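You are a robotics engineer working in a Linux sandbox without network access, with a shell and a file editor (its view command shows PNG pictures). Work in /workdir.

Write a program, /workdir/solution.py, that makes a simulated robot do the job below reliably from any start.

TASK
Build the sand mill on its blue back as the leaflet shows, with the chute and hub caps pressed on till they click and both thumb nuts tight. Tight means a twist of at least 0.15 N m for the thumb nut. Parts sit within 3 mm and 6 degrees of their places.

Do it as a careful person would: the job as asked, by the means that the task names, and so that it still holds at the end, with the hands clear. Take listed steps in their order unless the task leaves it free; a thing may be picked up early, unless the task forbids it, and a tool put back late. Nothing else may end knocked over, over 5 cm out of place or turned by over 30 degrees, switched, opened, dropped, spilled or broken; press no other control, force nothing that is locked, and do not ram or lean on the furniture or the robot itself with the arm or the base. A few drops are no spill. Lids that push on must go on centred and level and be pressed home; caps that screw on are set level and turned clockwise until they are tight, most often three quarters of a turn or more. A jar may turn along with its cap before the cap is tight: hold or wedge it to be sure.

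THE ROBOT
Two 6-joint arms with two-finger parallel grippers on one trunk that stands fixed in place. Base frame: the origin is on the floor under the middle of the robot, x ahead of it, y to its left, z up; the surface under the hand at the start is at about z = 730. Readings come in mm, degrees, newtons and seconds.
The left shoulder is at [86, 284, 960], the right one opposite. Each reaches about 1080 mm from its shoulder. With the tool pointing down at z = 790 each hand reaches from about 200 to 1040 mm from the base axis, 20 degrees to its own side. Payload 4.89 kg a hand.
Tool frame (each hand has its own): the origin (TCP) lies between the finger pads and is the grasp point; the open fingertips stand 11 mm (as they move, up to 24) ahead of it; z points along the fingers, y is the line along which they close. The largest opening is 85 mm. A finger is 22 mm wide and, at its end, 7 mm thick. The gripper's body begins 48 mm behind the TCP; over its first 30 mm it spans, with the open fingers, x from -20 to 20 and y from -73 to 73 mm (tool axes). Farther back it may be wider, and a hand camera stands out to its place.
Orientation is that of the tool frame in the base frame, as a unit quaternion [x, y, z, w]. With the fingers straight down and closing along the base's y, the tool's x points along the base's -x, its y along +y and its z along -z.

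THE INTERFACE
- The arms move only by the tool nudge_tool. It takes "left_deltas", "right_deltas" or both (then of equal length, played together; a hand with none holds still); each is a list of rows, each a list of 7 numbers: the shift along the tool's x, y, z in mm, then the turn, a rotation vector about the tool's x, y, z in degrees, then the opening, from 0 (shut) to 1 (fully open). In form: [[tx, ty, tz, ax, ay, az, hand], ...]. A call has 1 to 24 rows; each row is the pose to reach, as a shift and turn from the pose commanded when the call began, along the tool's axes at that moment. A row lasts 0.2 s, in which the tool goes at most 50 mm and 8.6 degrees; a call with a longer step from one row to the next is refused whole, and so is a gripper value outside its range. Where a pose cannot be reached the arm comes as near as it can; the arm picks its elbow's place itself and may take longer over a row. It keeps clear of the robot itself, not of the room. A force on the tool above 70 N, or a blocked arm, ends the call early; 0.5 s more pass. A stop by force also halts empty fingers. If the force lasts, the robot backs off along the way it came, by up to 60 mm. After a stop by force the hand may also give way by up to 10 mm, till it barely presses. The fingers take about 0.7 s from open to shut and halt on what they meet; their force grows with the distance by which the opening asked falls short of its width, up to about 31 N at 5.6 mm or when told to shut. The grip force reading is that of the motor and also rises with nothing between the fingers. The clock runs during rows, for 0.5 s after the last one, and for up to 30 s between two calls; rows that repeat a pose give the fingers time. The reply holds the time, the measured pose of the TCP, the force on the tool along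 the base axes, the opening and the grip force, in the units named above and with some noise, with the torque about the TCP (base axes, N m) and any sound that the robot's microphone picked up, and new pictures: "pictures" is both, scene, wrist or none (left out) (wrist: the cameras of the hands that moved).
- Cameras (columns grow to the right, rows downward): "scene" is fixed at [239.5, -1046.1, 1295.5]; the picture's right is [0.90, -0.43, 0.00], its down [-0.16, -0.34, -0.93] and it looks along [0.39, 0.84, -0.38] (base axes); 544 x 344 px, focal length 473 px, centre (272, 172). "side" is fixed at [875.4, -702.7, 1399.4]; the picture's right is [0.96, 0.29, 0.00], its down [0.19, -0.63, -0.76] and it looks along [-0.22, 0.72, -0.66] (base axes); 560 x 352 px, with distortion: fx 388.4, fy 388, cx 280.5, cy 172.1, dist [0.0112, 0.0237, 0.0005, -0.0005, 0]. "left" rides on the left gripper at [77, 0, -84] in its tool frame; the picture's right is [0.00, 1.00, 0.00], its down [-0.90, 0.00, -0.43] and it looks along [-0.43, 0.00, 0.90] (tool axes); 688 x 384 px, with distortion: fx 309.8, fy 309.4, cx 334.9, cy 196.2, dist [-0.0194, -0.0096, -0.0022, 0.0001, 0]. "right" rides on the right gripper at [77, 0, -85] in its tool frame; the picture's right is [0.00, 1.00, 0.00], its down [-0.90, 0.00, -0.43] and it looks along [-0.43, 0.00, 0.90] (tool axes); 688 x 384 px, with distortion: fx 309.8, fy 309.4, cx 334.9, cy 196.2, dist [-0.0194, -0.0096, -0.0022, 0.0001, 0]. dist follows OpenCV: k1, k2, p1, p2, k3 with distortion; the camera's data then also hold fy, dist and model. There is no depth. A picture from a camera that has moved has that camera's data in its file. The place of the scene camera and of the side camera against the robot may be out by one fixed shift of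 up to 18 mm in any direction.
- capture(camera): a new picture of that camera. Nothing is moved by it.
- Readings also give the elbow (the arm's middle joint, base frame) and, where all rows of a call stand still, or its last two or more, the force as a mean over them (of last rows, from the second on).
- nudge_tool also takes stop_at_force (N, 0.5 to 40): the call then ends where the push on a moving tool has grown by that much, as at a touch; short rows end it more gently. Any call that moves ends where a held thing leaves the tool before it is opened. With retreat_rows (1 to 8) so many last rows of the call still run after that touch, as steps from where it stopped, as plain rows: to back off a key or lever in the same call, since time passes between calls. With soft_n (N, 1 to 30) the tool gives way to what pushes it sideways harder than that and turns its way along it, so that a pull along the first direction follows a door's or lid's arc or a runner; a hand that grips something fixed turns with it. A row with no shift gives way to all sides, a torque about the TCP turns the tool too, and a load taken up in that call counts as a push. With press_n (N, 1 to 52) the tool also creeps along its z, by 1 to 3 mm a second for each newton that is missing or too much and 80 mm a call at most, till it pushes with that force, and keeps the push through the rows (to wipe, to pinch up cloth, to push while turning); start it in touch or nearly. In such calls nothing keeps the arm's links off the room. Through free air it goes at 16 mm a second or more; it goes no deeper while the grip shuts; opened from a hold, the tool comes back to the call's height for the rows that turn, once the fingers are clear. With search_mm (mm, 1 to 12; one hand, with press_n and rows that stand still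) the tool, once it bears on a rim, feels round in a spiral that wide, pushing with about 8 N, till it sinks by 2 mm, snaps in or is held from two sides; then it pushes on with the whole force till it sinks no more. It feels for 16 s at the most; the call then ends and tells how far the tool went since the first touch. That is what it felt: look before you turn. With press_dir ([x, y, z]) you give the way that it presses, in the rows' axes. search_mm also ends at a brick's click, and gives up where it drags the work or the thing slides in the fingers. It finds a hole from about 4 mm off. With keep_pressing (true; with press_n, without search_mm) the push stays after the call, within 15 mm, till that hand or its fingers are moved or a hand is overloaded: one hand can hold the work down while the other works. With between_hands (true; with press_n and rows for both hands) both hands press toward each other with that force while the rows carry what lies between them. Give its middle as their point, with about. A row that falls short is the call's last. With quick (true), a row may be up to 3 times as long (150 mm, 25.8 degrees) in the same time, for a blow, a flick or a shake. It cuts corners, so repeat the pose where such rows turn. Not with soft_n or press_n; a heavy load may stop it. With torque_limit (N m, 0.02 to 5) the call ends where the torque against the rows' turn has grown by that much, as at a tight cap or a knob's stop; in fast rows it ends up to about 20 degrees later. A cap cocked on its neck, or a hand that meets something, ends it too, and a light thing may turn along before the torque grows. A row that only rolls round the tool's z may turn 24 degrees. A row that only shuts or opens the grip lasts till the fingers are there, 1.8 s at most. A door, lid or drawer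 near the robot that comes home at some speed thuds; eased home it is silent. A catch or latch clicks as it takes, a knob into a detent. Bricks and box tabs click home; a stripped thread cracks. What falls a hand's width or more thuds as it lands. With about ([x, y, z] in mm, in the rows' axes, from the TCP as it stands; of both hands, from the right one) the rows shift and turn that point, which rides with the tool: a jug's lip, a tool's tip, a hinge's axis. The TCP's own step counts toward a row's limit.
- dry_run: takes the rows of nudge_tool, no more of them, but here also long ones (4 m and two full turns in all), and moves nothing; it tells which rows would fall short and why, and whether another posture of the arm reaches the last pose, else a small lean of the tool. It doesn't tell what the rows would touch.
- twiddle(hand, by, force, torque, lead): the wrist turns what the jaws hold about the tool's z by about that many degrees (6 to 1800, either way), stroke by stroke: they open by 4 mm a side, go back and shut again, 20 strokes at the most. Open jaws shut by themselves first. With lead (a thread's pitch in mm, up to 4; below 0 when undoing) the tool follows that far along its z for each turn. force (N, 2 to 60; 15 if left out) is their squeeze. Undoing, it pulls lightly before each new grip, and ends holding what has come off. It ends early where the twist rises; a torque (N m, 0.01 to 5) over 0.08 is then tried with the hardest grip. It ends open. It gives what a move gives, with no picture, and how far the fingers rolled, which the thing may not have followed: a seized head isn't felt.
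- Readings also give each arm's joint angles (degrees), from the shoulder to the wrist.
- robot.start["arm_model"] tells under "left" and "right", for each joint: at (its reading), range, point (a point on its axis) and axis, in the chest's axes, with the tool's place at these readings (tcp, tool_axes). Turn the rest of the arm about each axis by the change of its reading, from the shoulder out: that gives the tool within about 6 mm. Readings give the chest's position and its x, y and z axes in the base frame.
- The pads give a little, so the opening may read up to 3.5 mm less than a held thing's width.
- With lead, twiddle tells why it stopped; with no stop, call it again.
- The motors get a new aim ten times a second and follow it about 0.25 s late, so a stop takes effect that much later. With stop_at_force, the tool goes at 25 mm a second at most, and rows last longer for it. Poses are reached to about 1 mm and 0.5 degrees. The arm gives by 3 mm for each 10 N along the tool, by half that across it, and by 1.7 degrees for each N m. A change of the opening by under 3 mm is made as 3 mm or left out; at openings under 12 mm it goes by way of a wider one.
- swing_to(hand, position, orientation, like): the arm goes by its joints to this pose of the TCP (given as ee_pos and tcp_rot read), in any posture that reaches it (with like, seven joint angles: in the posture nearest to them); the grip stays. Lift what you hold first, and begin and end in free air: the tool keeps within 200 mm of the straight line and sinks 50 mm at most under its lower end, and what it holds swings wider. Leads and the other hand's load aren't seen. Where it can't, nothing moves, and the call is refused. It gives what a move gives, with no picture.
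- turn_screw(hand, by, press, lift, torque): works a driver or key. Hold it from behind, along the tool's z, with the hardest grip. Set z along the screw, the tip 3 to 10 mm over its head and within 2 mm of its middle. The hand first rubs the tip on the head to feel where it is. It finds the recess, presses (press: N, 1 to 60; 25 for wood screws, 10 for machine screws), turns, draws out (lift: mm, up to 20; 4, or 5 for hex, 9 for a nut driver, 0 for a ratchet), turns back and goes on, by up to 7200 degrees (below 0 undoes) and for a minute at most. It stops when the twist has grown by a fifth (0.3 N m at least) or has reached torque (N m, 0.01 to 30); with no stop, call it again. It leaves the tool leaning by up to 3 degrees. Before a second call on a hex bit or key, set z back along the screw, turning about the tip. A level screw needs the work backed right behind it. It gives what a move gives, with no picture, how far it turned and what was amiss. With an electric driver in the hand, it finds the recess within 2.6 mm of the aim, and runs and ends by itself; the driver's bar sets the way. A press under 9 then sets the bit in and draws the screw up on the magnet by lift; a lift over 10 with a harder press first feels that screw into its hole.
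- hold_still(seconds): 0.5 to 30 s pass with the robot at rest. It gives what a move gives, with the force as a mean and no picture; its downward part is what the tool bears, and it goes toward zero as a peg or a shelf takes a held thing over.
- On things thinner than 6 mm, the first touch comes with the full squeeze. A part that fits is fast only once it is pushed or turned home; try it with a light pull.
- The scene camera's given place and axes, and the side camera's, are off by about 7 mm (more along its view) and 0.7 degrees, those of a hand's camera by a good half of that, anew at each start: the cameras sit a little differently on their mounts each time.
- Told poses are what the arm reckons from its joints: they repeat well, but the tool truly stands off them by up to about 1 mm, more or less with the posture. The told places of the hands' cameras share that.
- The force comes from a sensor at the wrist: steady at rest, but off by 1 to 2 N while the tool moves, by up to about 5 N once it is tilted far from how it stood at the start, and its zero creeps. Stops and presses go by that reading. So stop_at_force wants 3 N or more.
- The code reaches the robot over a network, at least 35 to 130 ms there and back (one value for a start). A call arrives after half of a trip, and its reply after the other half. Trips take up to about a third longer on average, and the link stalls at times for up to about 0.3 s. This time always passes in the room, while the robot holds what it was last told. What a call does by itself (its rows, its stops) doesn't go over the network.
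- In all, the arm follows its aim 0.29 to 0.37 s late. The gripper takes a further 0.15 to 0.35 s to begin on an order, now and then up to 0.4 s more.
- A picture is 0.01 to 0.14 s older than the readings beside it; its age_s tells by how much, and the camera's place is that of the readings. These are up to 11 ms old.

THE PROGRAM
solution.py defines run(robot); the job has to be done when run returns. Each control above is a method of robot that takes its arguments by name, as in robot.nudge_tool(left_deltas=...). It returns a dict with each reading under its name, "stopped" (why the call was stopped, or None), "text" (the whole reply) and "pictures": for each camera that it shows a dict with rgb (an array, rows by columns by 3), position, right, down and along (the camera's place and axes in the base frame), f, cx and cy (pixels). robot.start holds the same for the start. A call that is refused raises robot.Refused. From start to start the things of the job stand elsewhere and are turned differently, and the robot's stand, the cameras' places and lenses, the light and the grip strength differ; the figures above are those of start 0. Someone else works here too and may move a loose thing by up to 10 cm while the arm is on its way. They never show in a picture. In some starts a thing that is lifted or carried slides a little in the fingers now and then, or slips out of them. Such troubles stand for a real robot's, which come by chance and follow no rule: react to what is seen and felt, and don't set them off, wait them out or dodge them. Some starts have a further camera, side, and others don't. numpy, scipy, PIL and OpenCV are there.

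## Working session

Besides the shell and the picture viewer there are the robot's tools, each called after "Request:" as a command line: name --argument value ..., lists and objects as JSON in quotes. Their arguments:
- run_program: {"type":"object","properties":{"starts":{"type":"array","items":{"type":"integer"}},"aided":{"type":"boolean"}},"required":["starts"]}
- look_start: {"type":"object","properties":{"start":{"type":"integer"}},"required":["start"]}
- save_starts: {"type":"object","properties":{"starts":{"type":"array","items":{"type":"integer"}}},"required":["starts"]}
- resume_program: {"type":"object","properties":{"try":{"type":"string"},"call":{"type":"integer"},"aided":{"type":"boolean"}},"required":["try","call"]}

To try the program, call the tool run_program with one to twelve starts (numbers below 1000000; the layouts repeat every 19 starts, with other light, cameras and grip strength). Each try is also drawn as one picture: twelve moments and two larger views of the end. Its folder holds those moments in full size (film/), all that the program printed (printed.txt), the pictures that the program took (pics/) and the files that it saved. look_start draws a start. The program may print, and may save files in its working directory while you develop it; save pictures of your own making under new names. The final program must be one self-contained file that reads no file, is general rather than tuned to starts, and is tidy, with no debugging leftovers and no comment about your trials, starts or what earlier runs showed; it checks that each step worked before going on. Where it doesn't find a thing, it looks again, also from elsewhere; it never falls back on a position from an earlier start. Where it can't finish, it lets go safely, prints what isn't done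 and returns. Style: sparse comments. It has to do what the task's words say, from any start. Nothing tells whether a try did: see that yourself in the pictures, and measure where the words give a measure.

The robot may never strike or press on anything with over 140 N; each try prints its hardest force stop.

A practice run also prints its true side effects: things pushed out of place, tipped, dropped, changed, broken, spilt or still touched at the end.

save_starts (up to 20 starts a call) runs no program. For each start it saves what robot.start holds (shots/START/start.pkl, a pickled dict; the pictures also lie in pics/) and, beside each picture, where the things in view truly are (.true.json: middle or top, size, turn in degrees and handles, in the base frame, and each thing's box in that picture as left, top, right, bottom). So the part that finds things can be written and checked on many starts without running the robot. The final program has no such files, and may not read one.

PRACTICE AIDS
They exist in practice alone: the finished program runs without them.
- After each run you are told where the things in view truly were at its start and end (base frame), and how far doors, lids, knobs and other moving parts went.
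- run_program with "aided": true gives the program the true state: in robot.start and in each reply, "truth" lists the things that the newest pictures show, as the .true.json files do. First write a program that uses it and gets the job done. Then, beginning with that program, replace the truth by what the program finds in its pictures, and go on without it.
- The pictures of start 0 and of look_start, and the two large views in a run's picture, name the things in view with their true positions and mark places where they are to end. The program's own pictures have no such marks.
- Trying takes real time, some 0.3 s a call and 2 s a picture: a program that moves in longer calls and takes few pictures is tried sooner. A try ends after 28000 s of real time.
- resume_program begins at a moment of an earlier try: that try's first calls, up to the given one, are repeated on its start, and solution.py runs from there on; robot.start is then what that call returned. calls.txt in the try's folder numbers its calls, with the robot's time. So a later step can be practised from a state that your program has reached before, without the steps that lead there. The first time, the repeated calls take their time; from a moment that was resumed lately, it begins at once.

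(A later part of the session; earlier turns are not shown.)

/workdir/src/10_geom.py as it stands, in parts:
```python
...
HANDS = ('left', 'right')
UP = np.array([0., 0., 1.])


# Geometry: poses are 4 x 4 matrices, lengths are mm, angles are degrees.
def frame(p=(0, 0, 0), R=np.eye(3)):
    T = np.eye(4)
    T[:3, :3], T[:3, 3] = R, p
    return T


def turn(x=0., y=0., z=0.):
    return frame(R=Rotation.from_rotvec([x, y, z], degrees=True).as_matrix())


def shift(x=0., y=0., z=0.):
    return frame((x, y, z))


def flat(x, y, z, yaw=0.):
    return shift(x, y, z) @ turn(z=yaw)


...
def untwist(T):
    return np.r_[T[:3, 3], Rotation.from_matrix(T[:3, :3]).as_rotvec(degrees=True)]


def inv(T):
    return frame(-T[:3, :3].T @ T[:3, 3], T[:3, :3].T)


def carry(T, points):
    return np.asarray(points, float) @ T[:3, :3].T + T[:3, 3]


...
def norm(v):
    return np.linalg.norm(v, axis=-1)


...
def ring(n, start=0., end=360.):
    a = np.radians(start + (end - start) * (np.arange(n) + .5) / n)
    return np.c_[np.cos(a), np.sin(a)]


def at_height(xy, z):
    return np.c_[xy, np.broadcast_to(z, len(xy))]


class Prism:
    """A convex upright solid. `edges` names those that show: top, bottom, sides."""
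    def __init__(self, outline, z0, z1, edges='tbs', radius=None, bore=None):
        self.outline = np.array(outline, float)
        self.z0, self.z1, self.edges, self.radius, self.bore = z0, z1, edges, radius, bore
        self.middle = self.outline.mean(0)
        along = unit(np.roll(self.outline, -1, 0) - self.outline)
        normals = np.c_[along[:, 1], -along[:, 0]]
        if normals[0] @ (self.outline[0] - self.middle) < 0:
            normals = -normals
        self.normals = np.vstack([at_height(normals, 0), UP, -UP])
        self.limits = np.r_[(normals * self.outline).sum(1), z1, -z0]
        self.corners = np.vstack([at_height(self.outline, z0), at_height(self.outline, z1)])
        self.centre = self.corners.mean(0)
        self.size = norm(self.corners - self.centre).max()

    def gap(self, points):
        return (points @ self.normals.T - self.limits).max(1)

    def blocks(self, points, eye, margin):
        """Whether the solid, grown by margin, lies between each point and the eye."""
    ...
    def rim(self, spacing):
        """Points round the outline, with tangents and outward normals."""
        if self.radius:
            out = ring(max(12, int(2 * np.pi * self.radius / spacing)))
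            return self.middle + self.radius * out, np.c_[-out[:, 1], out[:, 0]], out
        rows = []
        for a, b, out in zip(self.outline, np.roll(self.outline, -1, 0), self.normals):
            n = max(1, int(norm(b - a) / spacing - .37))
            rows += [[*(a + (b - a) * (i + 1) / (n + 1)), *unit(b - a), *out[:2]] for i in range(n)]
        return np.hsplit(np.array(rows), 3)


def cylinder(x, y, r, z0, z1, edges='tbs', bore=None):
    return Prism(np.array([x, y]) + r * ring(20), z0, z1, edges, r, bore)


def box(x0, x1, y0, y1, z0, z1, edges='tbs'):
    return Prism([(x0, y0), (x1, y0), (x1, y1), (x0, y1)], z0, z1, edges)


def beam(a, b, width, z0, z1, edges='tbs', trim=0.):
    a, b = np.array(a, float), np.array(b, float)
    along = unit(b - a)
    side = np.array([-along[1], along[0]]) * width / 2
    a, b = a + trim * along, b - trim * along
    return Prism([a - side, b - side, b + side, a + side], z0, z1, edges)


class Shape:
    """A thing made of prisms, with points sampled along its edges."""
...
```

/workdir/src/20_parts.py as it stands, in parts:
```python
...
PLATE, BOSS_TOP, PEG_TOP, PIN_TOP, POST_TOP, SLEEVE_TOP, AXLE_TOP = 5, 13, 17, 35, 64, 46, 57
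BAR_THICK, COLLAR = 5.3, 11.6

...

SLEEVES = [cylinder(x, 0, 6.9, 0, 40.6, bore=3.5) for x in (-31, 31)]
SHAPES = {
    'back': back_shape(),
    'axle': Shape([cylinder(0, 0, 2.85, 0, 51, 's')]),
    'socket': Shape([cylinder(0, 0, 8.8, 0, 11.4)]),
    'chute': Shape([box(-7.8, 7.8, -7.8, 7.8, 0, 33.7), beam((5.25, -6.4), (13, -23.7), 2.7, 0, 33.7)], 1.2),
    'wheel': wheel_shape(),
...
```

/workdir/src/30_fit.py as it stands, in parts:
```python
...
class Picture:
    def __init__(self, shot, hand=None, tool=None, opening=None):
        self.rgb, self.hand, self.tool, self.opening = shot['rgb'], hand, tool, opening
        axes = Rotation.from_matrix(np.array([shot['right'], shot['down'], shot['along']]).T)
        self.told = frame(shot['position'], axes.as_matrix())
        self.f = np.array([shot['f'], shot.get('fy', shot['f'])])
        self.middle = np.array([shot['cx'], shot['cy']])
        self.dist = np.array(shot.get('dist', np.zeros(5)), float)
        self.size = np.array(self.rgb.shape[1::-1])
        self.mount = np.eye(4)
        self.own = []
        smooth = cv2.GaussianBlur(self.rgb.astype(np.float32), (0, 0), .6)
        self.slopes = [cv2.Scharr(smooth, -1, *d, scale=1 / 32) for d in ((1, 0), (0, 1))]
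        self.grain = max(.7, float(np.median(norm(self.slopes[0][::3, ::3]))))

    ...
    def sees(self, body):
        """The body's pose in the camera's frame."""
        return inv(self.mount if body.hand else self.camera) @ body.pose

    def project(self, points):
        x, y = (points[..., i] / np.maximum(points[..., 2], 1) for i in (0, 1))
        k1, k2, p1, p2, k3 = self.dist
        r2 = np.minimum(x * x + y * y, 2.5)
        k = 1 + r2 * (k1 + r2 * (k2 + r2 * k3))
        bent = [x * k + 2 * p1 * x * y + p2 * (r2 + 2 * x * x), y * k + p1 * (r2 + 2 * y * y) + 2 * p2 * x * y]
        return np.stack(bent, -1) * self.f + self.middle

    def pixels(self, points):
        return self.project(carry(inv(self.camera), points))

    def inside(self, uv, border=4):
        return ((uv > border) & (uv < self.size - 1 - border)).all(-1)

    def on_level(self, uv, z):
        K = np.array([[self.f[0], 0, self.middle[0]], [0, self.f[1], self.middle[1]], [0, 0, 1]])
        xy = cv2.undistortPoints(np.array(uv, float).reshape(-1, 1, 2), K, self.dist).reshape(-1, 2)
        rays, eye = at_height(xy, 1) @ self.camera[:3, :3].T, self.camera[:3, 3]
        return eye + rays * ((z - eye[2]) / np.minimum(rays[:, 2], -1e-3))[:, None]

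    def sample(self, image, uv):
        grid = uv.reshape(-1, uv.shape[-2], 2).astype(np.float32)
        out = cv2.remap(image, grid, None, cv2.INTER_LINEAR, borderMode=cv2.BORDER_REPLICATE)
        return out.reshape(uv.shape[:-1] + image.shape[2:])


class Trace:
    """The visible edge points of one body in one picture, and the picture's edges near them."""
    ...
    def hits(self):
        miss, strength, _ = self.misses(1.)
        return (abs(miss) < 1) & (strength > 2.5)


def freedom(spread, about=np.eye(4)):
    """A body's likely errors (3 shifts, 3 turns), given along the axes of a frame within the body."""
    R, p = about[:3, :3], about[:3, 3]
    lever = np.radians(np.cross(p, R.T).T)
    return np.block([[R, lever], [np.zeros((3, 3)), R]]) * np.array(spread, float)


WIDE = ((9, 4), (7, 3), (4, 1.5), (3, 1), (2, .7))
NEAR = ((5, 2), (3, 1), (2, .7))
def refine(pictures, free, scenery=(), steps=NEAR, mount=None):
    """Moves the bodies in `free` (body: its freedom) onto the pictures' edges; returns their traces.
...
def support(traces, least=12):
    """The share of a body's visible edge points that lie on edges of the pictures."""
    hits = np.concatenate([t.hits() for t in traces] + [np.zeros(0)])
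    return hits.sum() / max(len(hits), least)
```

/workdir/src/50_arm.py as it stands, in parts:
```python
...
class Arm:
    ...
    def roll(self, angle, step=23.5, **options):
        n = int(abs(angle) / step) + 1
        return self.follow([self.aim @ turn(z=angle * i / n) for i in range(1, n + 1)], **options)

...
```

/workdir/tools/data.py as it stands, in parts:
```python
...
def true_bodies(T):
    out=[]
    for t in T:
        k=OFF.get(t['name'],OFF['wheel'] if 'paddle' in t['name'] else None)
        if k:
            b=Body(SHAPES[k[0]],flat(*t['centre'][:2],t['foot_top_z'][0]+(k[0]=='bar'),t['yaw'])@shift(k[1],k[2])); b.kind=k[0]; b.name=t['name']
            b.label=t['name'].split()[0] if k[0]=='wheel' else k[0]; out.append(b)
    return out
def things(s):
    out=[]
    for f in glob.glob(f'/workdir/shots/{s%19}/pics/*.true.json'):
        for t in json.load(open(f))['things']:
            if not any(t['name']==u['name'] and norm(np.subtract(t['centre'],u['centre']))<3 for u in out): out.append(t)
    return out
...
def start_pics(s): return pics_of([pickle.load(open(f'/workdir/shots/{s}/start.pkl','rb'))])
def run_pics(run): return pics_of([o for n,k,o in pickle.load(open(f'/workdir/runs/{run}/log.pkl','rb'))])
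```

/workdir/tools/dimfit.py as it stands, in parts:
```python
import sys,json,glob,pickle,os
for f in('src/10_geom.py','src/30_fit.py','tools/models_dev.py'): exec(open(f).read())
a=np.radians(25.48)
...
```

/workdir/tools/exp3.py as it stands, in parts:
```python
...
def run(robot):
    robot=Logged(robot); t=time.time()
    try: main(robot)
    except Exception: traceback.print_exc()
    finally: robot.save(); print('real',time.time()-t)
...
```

View /workdir/v/a.png

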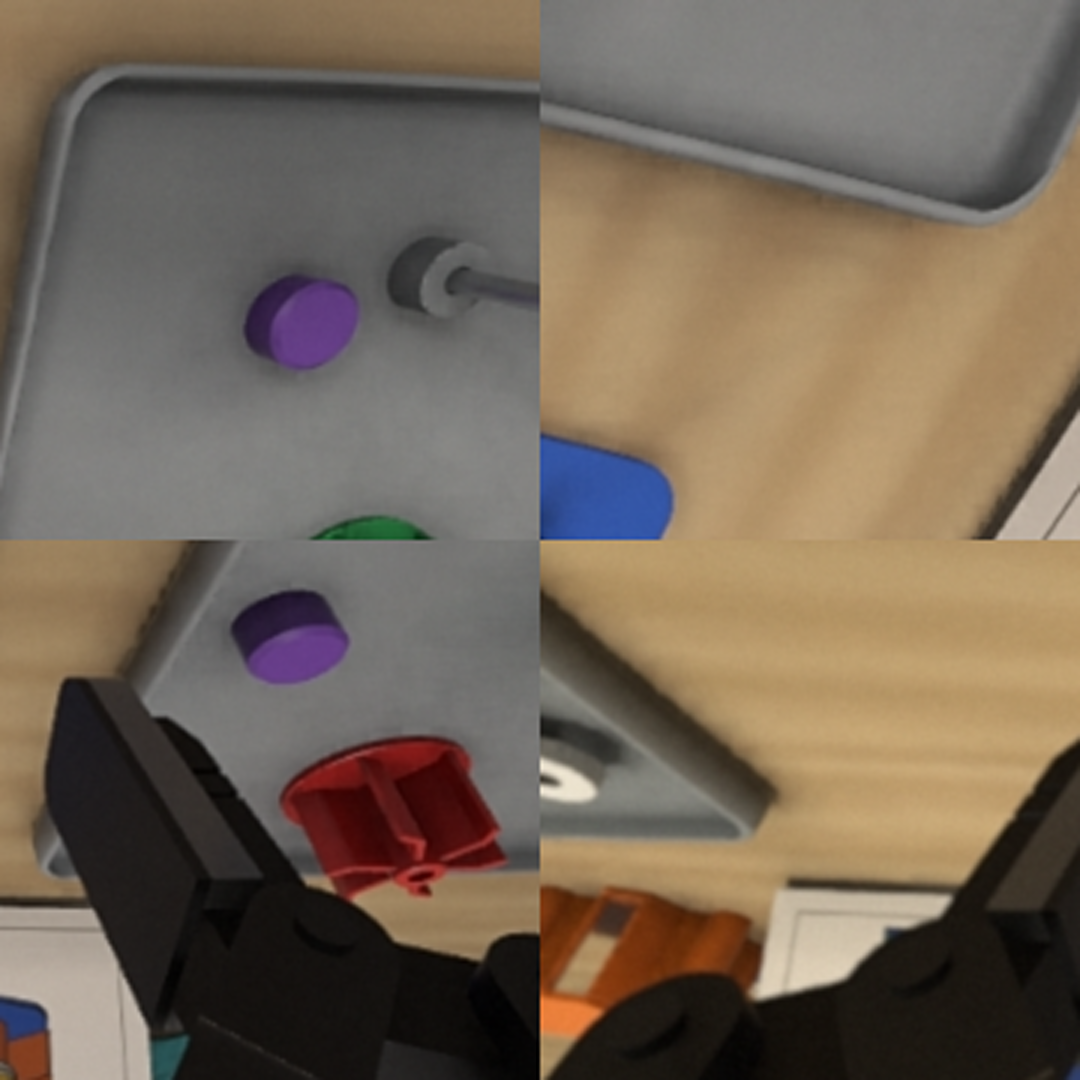

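```bash
cd /workdir && mkdir -p old && cp -r src old/src_a && python3 - <<'E'
import re
g=open('src/10_geom.py').read()
g=g.replace('''UP = np.array([0., 0., 1.])
''','''UP = np.array([0., 0., 1.])
TABLE = 730.
''')
g=g.replace('''        return np.hsplit(np.array(rows), 3)

''','''        return np.hsplit(np.array(rows), 3)

    def skin(self, spacing):
        xy = np.vstack([self.rim(spacing)[0], self.outline[:0 if self.radius else None]])
        heights = np.linspace(self.z0, self.z1, int((self.z1 - self.z0) / spacing / 1.5) + 2)
        return np.vstack([at_height(xy, z) for z in heights])

''')
g=g.replace('''        self.size = norm(self.corners - self.centre).max()

    def gap(self, points):
        return np.min''','''        self.size = norm(self.corners - self.centre).max()
        self.splits = np.cumsum([len(s.corners) for s in solids])[:-1]
        self.skin = np.vstack([s.skin(2 * spacing) for s in solids])

    def gap(self, points):
        return np.min''')
open('src/10_geom.py','w').write(g)
p=open('src/20_parts.py').read()
p=p.replace('''SLEEVES = [''','''def tray_shape():
    def outline(r):
        middles = [(117, 127), (-117, 127), (-117, -127), (117, -127)]
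        return np.vstack([m + r * ring(3, 90 * i - 22.5, 90 * i + 112.5) for i, m in enumerate(middles)])
    rim = outline(11)
    return Shape([Prism(outline(12.9), 0, TRAY_FLOOR, '')]
                 + [beam(a, b, 4, TRAY_FLOOR, 14, 't') for a, b in zip(rim, np.roll(rim, 1, 0))], 3)


SLEEVES = [''')
p=p.replace("BAR_THICK, COLLAR = 5.3, 11.6","BAR_THICK, COLLAR, TRAY_FLOOR, SOCKET_TOP = 5.3, 11.6, 4, 11.6")
p=p.replace("""    'socket': Shape([cylinder(0, 0, 8.8, 0, 11.4)]),
""","""    'socket': Shape([cylinder(0, 0, 8.8, 0, SOCKET_TOP)]),
    'tray': tray_shape(),
    'leaflet': Shape([box(-1, 1, -210, 210, 0, 297)], 6),
""")
open('src/20_parts.py','w').write(p)
E
cat > src/35_find.py <<'E'


# Finding: a shape's outline is matched with the patches of its colour.

HUES = {'blue': (208, 240, .28), 'orange': (12, 29, .62), 'yellow': (38, 58, .6), 'red': (-8, 10, .6),
        'green': (112, 155, .45), 'teal': (158, 197, .38), 'pink': (-40, -8, .3), 'purple': (252, 305, .28)}


def colour_masks(picture):
    hsv = cv2.cvtColor(cv2.GaussianBlur(picture.rgb, (0, 0), .8).astype(np.float32) / 255, cv2.COLOR_RGB2HSV)
    hue, saturation, value = hsv.transpose(2, 0, 1)
    hand = np.zeros(hue.shape, np.uint8)
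    for body in picture.own:
        for solid in body.shape.solids:
            seen = carry(picture.sees(body), solid.skin(6))
            cv2.fillConvexPoly(hand, cv2.convexHull(picture.project(seen[seen[:, 2] > 15]).astype(np.int32)), 1)
    black = cv2.morphologyEx((value < .17).astype(np.uint8), cv2.MORPH_OPEN, np.ones((7, 7)))
    hand = cv2.dilate(hand | black & cv2.dilate(hand, np.ones((121, 161))), np.ones((5, 5))) > 0
    masks = {name: ((hue - low) % 360 < high - low) & (saturation > least) & (value > .07)
             for name, (low, high, least) in HUES.items()}
    woody = (hue > 26) & (hue < 52) & (saturation < .58) & (value > .2)
    pale = .66 * np.median(np.r_[saturation[woody & (saturation > .27)], .38])
    masks['wood'] = woody & (saturation > pale) & ~hand
    masks['grey'] = (saturation < pale) & (value > .1) & ~hand
    whiteness = picture.rgb.min(2)
    around = cv2.resize(cv2.medianBlur(whiteness[::4, ::4].copy(), 25), tuple(picture.size))
    masks['white'] = masks['grey'] & (whiteness > 1.2 * around)
    masks['hand'] = hand
    return masks


def colours(picture, colour):
    """Where the picture shows the colour, and where it would unless something is in front."""
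    if not picture.masks:
        picture.masks = colour_masks(picture)
    masks = picture.masks
    if (colour,) not in masks:
        front = [masks[c] for c in HUES if c != colour and (c != 'blue' or colour in ('grey', 'wood'))]
        front += [masks['white']] * (colour in HUES)
        masks[colour,] = masks[colour] | ~(np.any(front, 0) | masks['hand'])
    return masks[colour], masks[colour,]


def overlap(picture, thing):
    """Pixels of the thing's colour within its outline; those and the wrong ones; the area of its frame."""
    seen = carry(picture.sees(thing), thing.shape.corners)
    if seen[:, 2].min() < 15:
        return np.zeros(3)
    uv = picture.project(seen)
    halo = int(min(2 + thing.shape.size / 6, 14) * picture.f[0] / seen[:, 2].mean()) + 1
    low = np.clip(uv.min(0) - halo, 0, picture.size).astype(int)
    high = np.clip(uv.max(0) + halo + 1, 0, picture.size).astype(int)
    if (high - low).min() < 2:
        return np.zeros(3)
    outline = np.zeros((high - low)[::-1], np.uint8)
    for corners in np.split(np.round(4 * (uv - low)).astype(np.int32), thing.shape.splits):
        cv2.fillConvexPoly(outline, cv2.convexHull(corners), 1, shift=2)
    near = cv2.dilate(outline, np.ones((2 * halo + 1,) * 2, np.uint8)) > 0
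    shown, open_view = (m[low[1]:high[1], low[0]:high[0]] for m in colours(picture, thing.colour))
    outline = outline > 0
    return np.array([np.count_nonzero(m) for m in (outline & shown, outline & open_view | near & shown, outline)])


def likeness(pictures, thing):
    counts = np.array([overlap(p, thing) for p in pictures])
    return counts[:, 0].sum() / (counts[:, 1].sum() + .1 * counts[:, 2].max() + 10)


def climb(pictures, thing, ways, rounds=3):
    """Moves the thing along the ways (pose -> pose, by an amount) for as long as its likeness grows."""
    best, pose = likeness(pictures, thing), thing.pose
    for size in .5 ** np.arange(rounds):
        for _ in range(8):
            before = best
            for way, amount in itertools.product(ways, (size, -size)):
                thing.pose = way(pose, amount)
                score = likeness(pictures, thing)
                if score > best:
                    best, pose = score, thing.pose
            if best < before + 1e-3:
                break
    thing.pose = pose
    return best


def slides(thing):
    step = 2 + thing.shape.size / 12

    def spin(pose, amount):
        centre = carry(pose, thing.shape.centre)
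        return shift(*centre) @ turn(z=amount * np.degrees(step / thing.shape.size)) @ shift(*-centre) @ pose
    return [lambda pose, a: shift(x=a * step) @ pose, lambda pose, a: shift(y=a * step) @ pose, spin]


def level(thing, spread=3., rise=0., tilt=0.):
    """The freedom of a thing that lies on something level."""
    spin = min(np.degrees(spread / thing.shape.size) * 2, 6)
    return freedom([spread, spread, rise, tilt, tilt, spin], inv(thing.pose) @ shift(*thing.centre))


def patches(picture, colour):
    """The middle and the area of each patch of a colour."""
    mask = cv2.morphologyEx(colours(picture, colour)[0].astype(np.uint8), cv2.MORPH_CLOSE, np.ones((3, 3)))
    _, _, stats, middles = cv2.connectedComponentsWithStats(mask)
    return [(middle, area) for middle, area in zip(middles[1:], stats[1:, cv2.CC_STAT_AREA]) if area > 40]


def resting(shape, rest, spot, yaw):
    """The pose of a shape that rests that way up, with its middle over the spot."""
    return flat(*spot, yaw) @ shift(*-carry(rest, shape.centre)[:2], -carry(rest, shape.corners)[:, 2].min()) @ rest


def best_pose(pictures, thing, poses, scenery, keep=3):
    """Sets the thing where it best matches the pictures, setting out from the poses; returns how well."""
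    def score(pose):
        thing.pose = pose
        return likeness(pictures, thing)
    starts, results = [], [(0, 0, poses[0])]
    for value, i in sorted(((score(pose), i) for i, pose in enumerate(poses)), reverse=True):
        if value > .15 and len(starts) < keep and all(
                norm(untwist(inv(pose) @ poses[i])) > 14 + thing.shape.size / 10 for pose in starts):
            starts.append(poses[i])
    for thing.pose in starts:
        if climb(pictures, thing, slides(thing)) < max(.4, results[0][1] - .15):
            continue
        clearest = sorted(pictures, key=lambda p: -overlap(p, thing)[0])[:2]
        edges = support(refine(clearest, {thing: level(thing)}, scenery)[thing])
        value = likeness(pictures, thing)
        results = sorted(results + [(value + edges / 2, value, thing.pose)], key=lambda r: -r[0])
    thing.pose = results[0][2]
    return results[0][0]


def seek(pictures, kind, colour, floor, scenery, rests=(np.eye(4),)):
    """Things of that kind in the pictures, the likeliest first, each with its score."""
    shape, found, tried = SHAPES[kind], [], []
    blobs = [(area, i, middle) for i, p in enumerate(pictures) for middle, area in patches(p, colour)]
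    for area, i, middle in sorted(blobs, key=lambda blob: -blob[0]):
        picture, thing = pictures[i], Thing(kind, colour)
        spot = picture.on_level(middle, TABLE + min(shape.centre[2], 20))[0]
        if norm(spot[:2]) > 1300 or any(norm(spot - other) < shape.size / 2 for other in tried):
            continue
        spot[2] = floor(spot)
        thing.pose = resting(shape, rests[0], spot, 0)
        if not .25 < area / (overlap(picture, thing)[2] + 1) < 4:
            continue
        poses = [resting(shape, rest, spot, yaw) for rest in rests
                 for yaw in range(0, PERIOD.get(kind, 360) if rest is rests[0] else 360, 15)]
        score = best_pose(pictures, thing, poses, scenery)
        tried.append(spot + UP * min(shape.centre[2], 20))
        if score > .5:
            tried.append(np.r_[thing.centre[:2], tried[-1][2]])
            found.append((score, thing))
    return sorted(found, key=lambda f: -f[0])


def seek_sockets(pictures, tray, scenery):
    """The round sockets on a tray, which have its colour, are found by their edges."""
    xy = np.stack(np.meshgrid(np.arange(-115., 116), np.arange(-125., 126)), -1)
    points = carry(tray.pose, at_height(xy.reshape(-1, 2), TRAY_FLOOR + SOCKET_TOP))
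    votes, views = np.zeros(xy.shape[:2]), np.zeros(xy.shape[:2])
    for picture in pictures:
        uv = picture.pixels(points).reshape(xy.shape)
        plain = colours(picture, 'grey')[0] & ~picture.masks['white']
        plain = picture.sample(plain.astype(np.float32), uv) * picture.inside(uv) > .5
        plain = cv2.erode(plain.astype(np.uint8), cv2.getStructuringElement(cv2.MORPH_ELLIPSE, (21, 21)))
        grey = cv2.GaussianBlur(np.log(picture.sample(picture.rgb.astype(np.float32), uv).mean(2) + 5), (0, 0), .8)
        slope = np.stack(np.gradient(grey)[::-1], -1)
        slope /= norm(slope)[..., None] + .015
        inward = [np.roll(-slope @ out, tuple(-np.round(8.8 * out[::-1]).astype(int)), (0, 1)) for out in ring(24)]
        votes += plain * np.mean(inward, 0)
        views += plain
    votes = cv2.GaussianBlur(votes / (views + .5), (0, 0), 1)
    peaks = (votes == cv2.dilate(votes, np.ones((25, 25)))) & (votes > .08)
    found = []
    for spot, vote in zip(xy[peaks], votes[peaks]):
        socket = Thing('socket', None, tray.pose @ shift(*spot, TRAY_FLOOR))
        refine(pictures, {socket: level(socket, 1.5)}, scenery, NEAR[1:])
        found.append((vote, socket))
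    return sorted(found, key=lambda f: -f[0])
E
cat >> src/20_parts.py <<'E'


PERIOD = {'tray': 180, 'wheel': 60, 'nut': 15, 'cap': 15, 'axle': 15}


class Thing(Body):
    def __init__(self, kind, colour, pose=np.eye(4)):
        super().__init__(SHAPES[kind], pose)
        self.kind, self.colour = kind, colour
        self.seat = None
E
sed -i 's/        self.own = \[\]/        self.own, self.masks = [], None/' src/30_fit.py
cat >> tools/data.py <<'E'
def draw(p,bodies,s=1):
    im=cv2.resize(p.rgb[...,::-1],None,fx=s,fy=s,interpolation=cv2.INTER_CUBIC)
    for b in bodies:
        t=Trace(p,b,list(bodies)+p.own,2)
        if not len(t.uv): continue
        for u,h in zip((t.uv+.5)*s-.5,t.hits()): cv2.circle(im,tuple(np.round(u*16).astype(int)),8,(0,255,0) if h else (0,0,255),-1,cv2.LINE_AA,4)
    return im
def tile(ims,cols):
    ims=list(ims); ims+=[np.zeros_like(ims[0])]*(-len(ims)%cols)
    return np.vstack([np.hstack(ims[i:i+cols]) for i in range(0,len(ims),cols)])
def calibrated(run):
    s=int(run.split('start')[1]); ps=[p for p in run_pics(run) if p.hand]; B=true_bodies(things(s))
    back=Thing('back','blue',[b for b in B if b.kind=='back'][0].pose)
    for h in HANDS:
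        mine=[p for p in ps if p.hand==h]
        if len(mine)<3: ps=[p for p in ps if p.hand!=h]; continue
        refine(mine[-4:],{back:freedom([5,5,.1,.05,.05,3])},[],((16,8),(12,6))+WIDE,mount=freedom([4,4,10,.5,.5,.5]))
        for p in mine: p.mount=mine[-1].mount
    return ps,B,back
RUNS=['013_start19','013_start20','013_start22','013_start23','013_start26','013_start31']
E
cat > /tmp/e.py <<'E'
exec(open('/workdir/tools/data.py').read())
ims=[]
PAL={'blue':(255,0,0),'orange':(0,128,255),'yellow':(0,255,255),'red':(0,0,255),'green':(0,255,0),'teal':(160,160,0),'pink':(200,120,255),'purple':(255,0,160),'wood':(60,100,130),'grey':(128,128,128),'white':(255,255,255),'hand':(40,40,40)}
for s,i in ((0,1),(5,1),(8,2),(12,1),(14,1),(16,2),(17,1),(7,2),(3,2)):
    p=start_pics(s)[i]; colours(p,'blue'); im=np.zeros_like(p.rgb)
    for k,c in PAL.items(): im[p.masks[k]]=c
    ims.append(im)
cv2.imwrite('/workdir/v/a.png',cv2.resize(tile(ims,3),None,fx=.8,fy=.8,interpolation=cv2.INTER_AREA))
E
python3 /tmp/e.py
```

```text
(no output)
```

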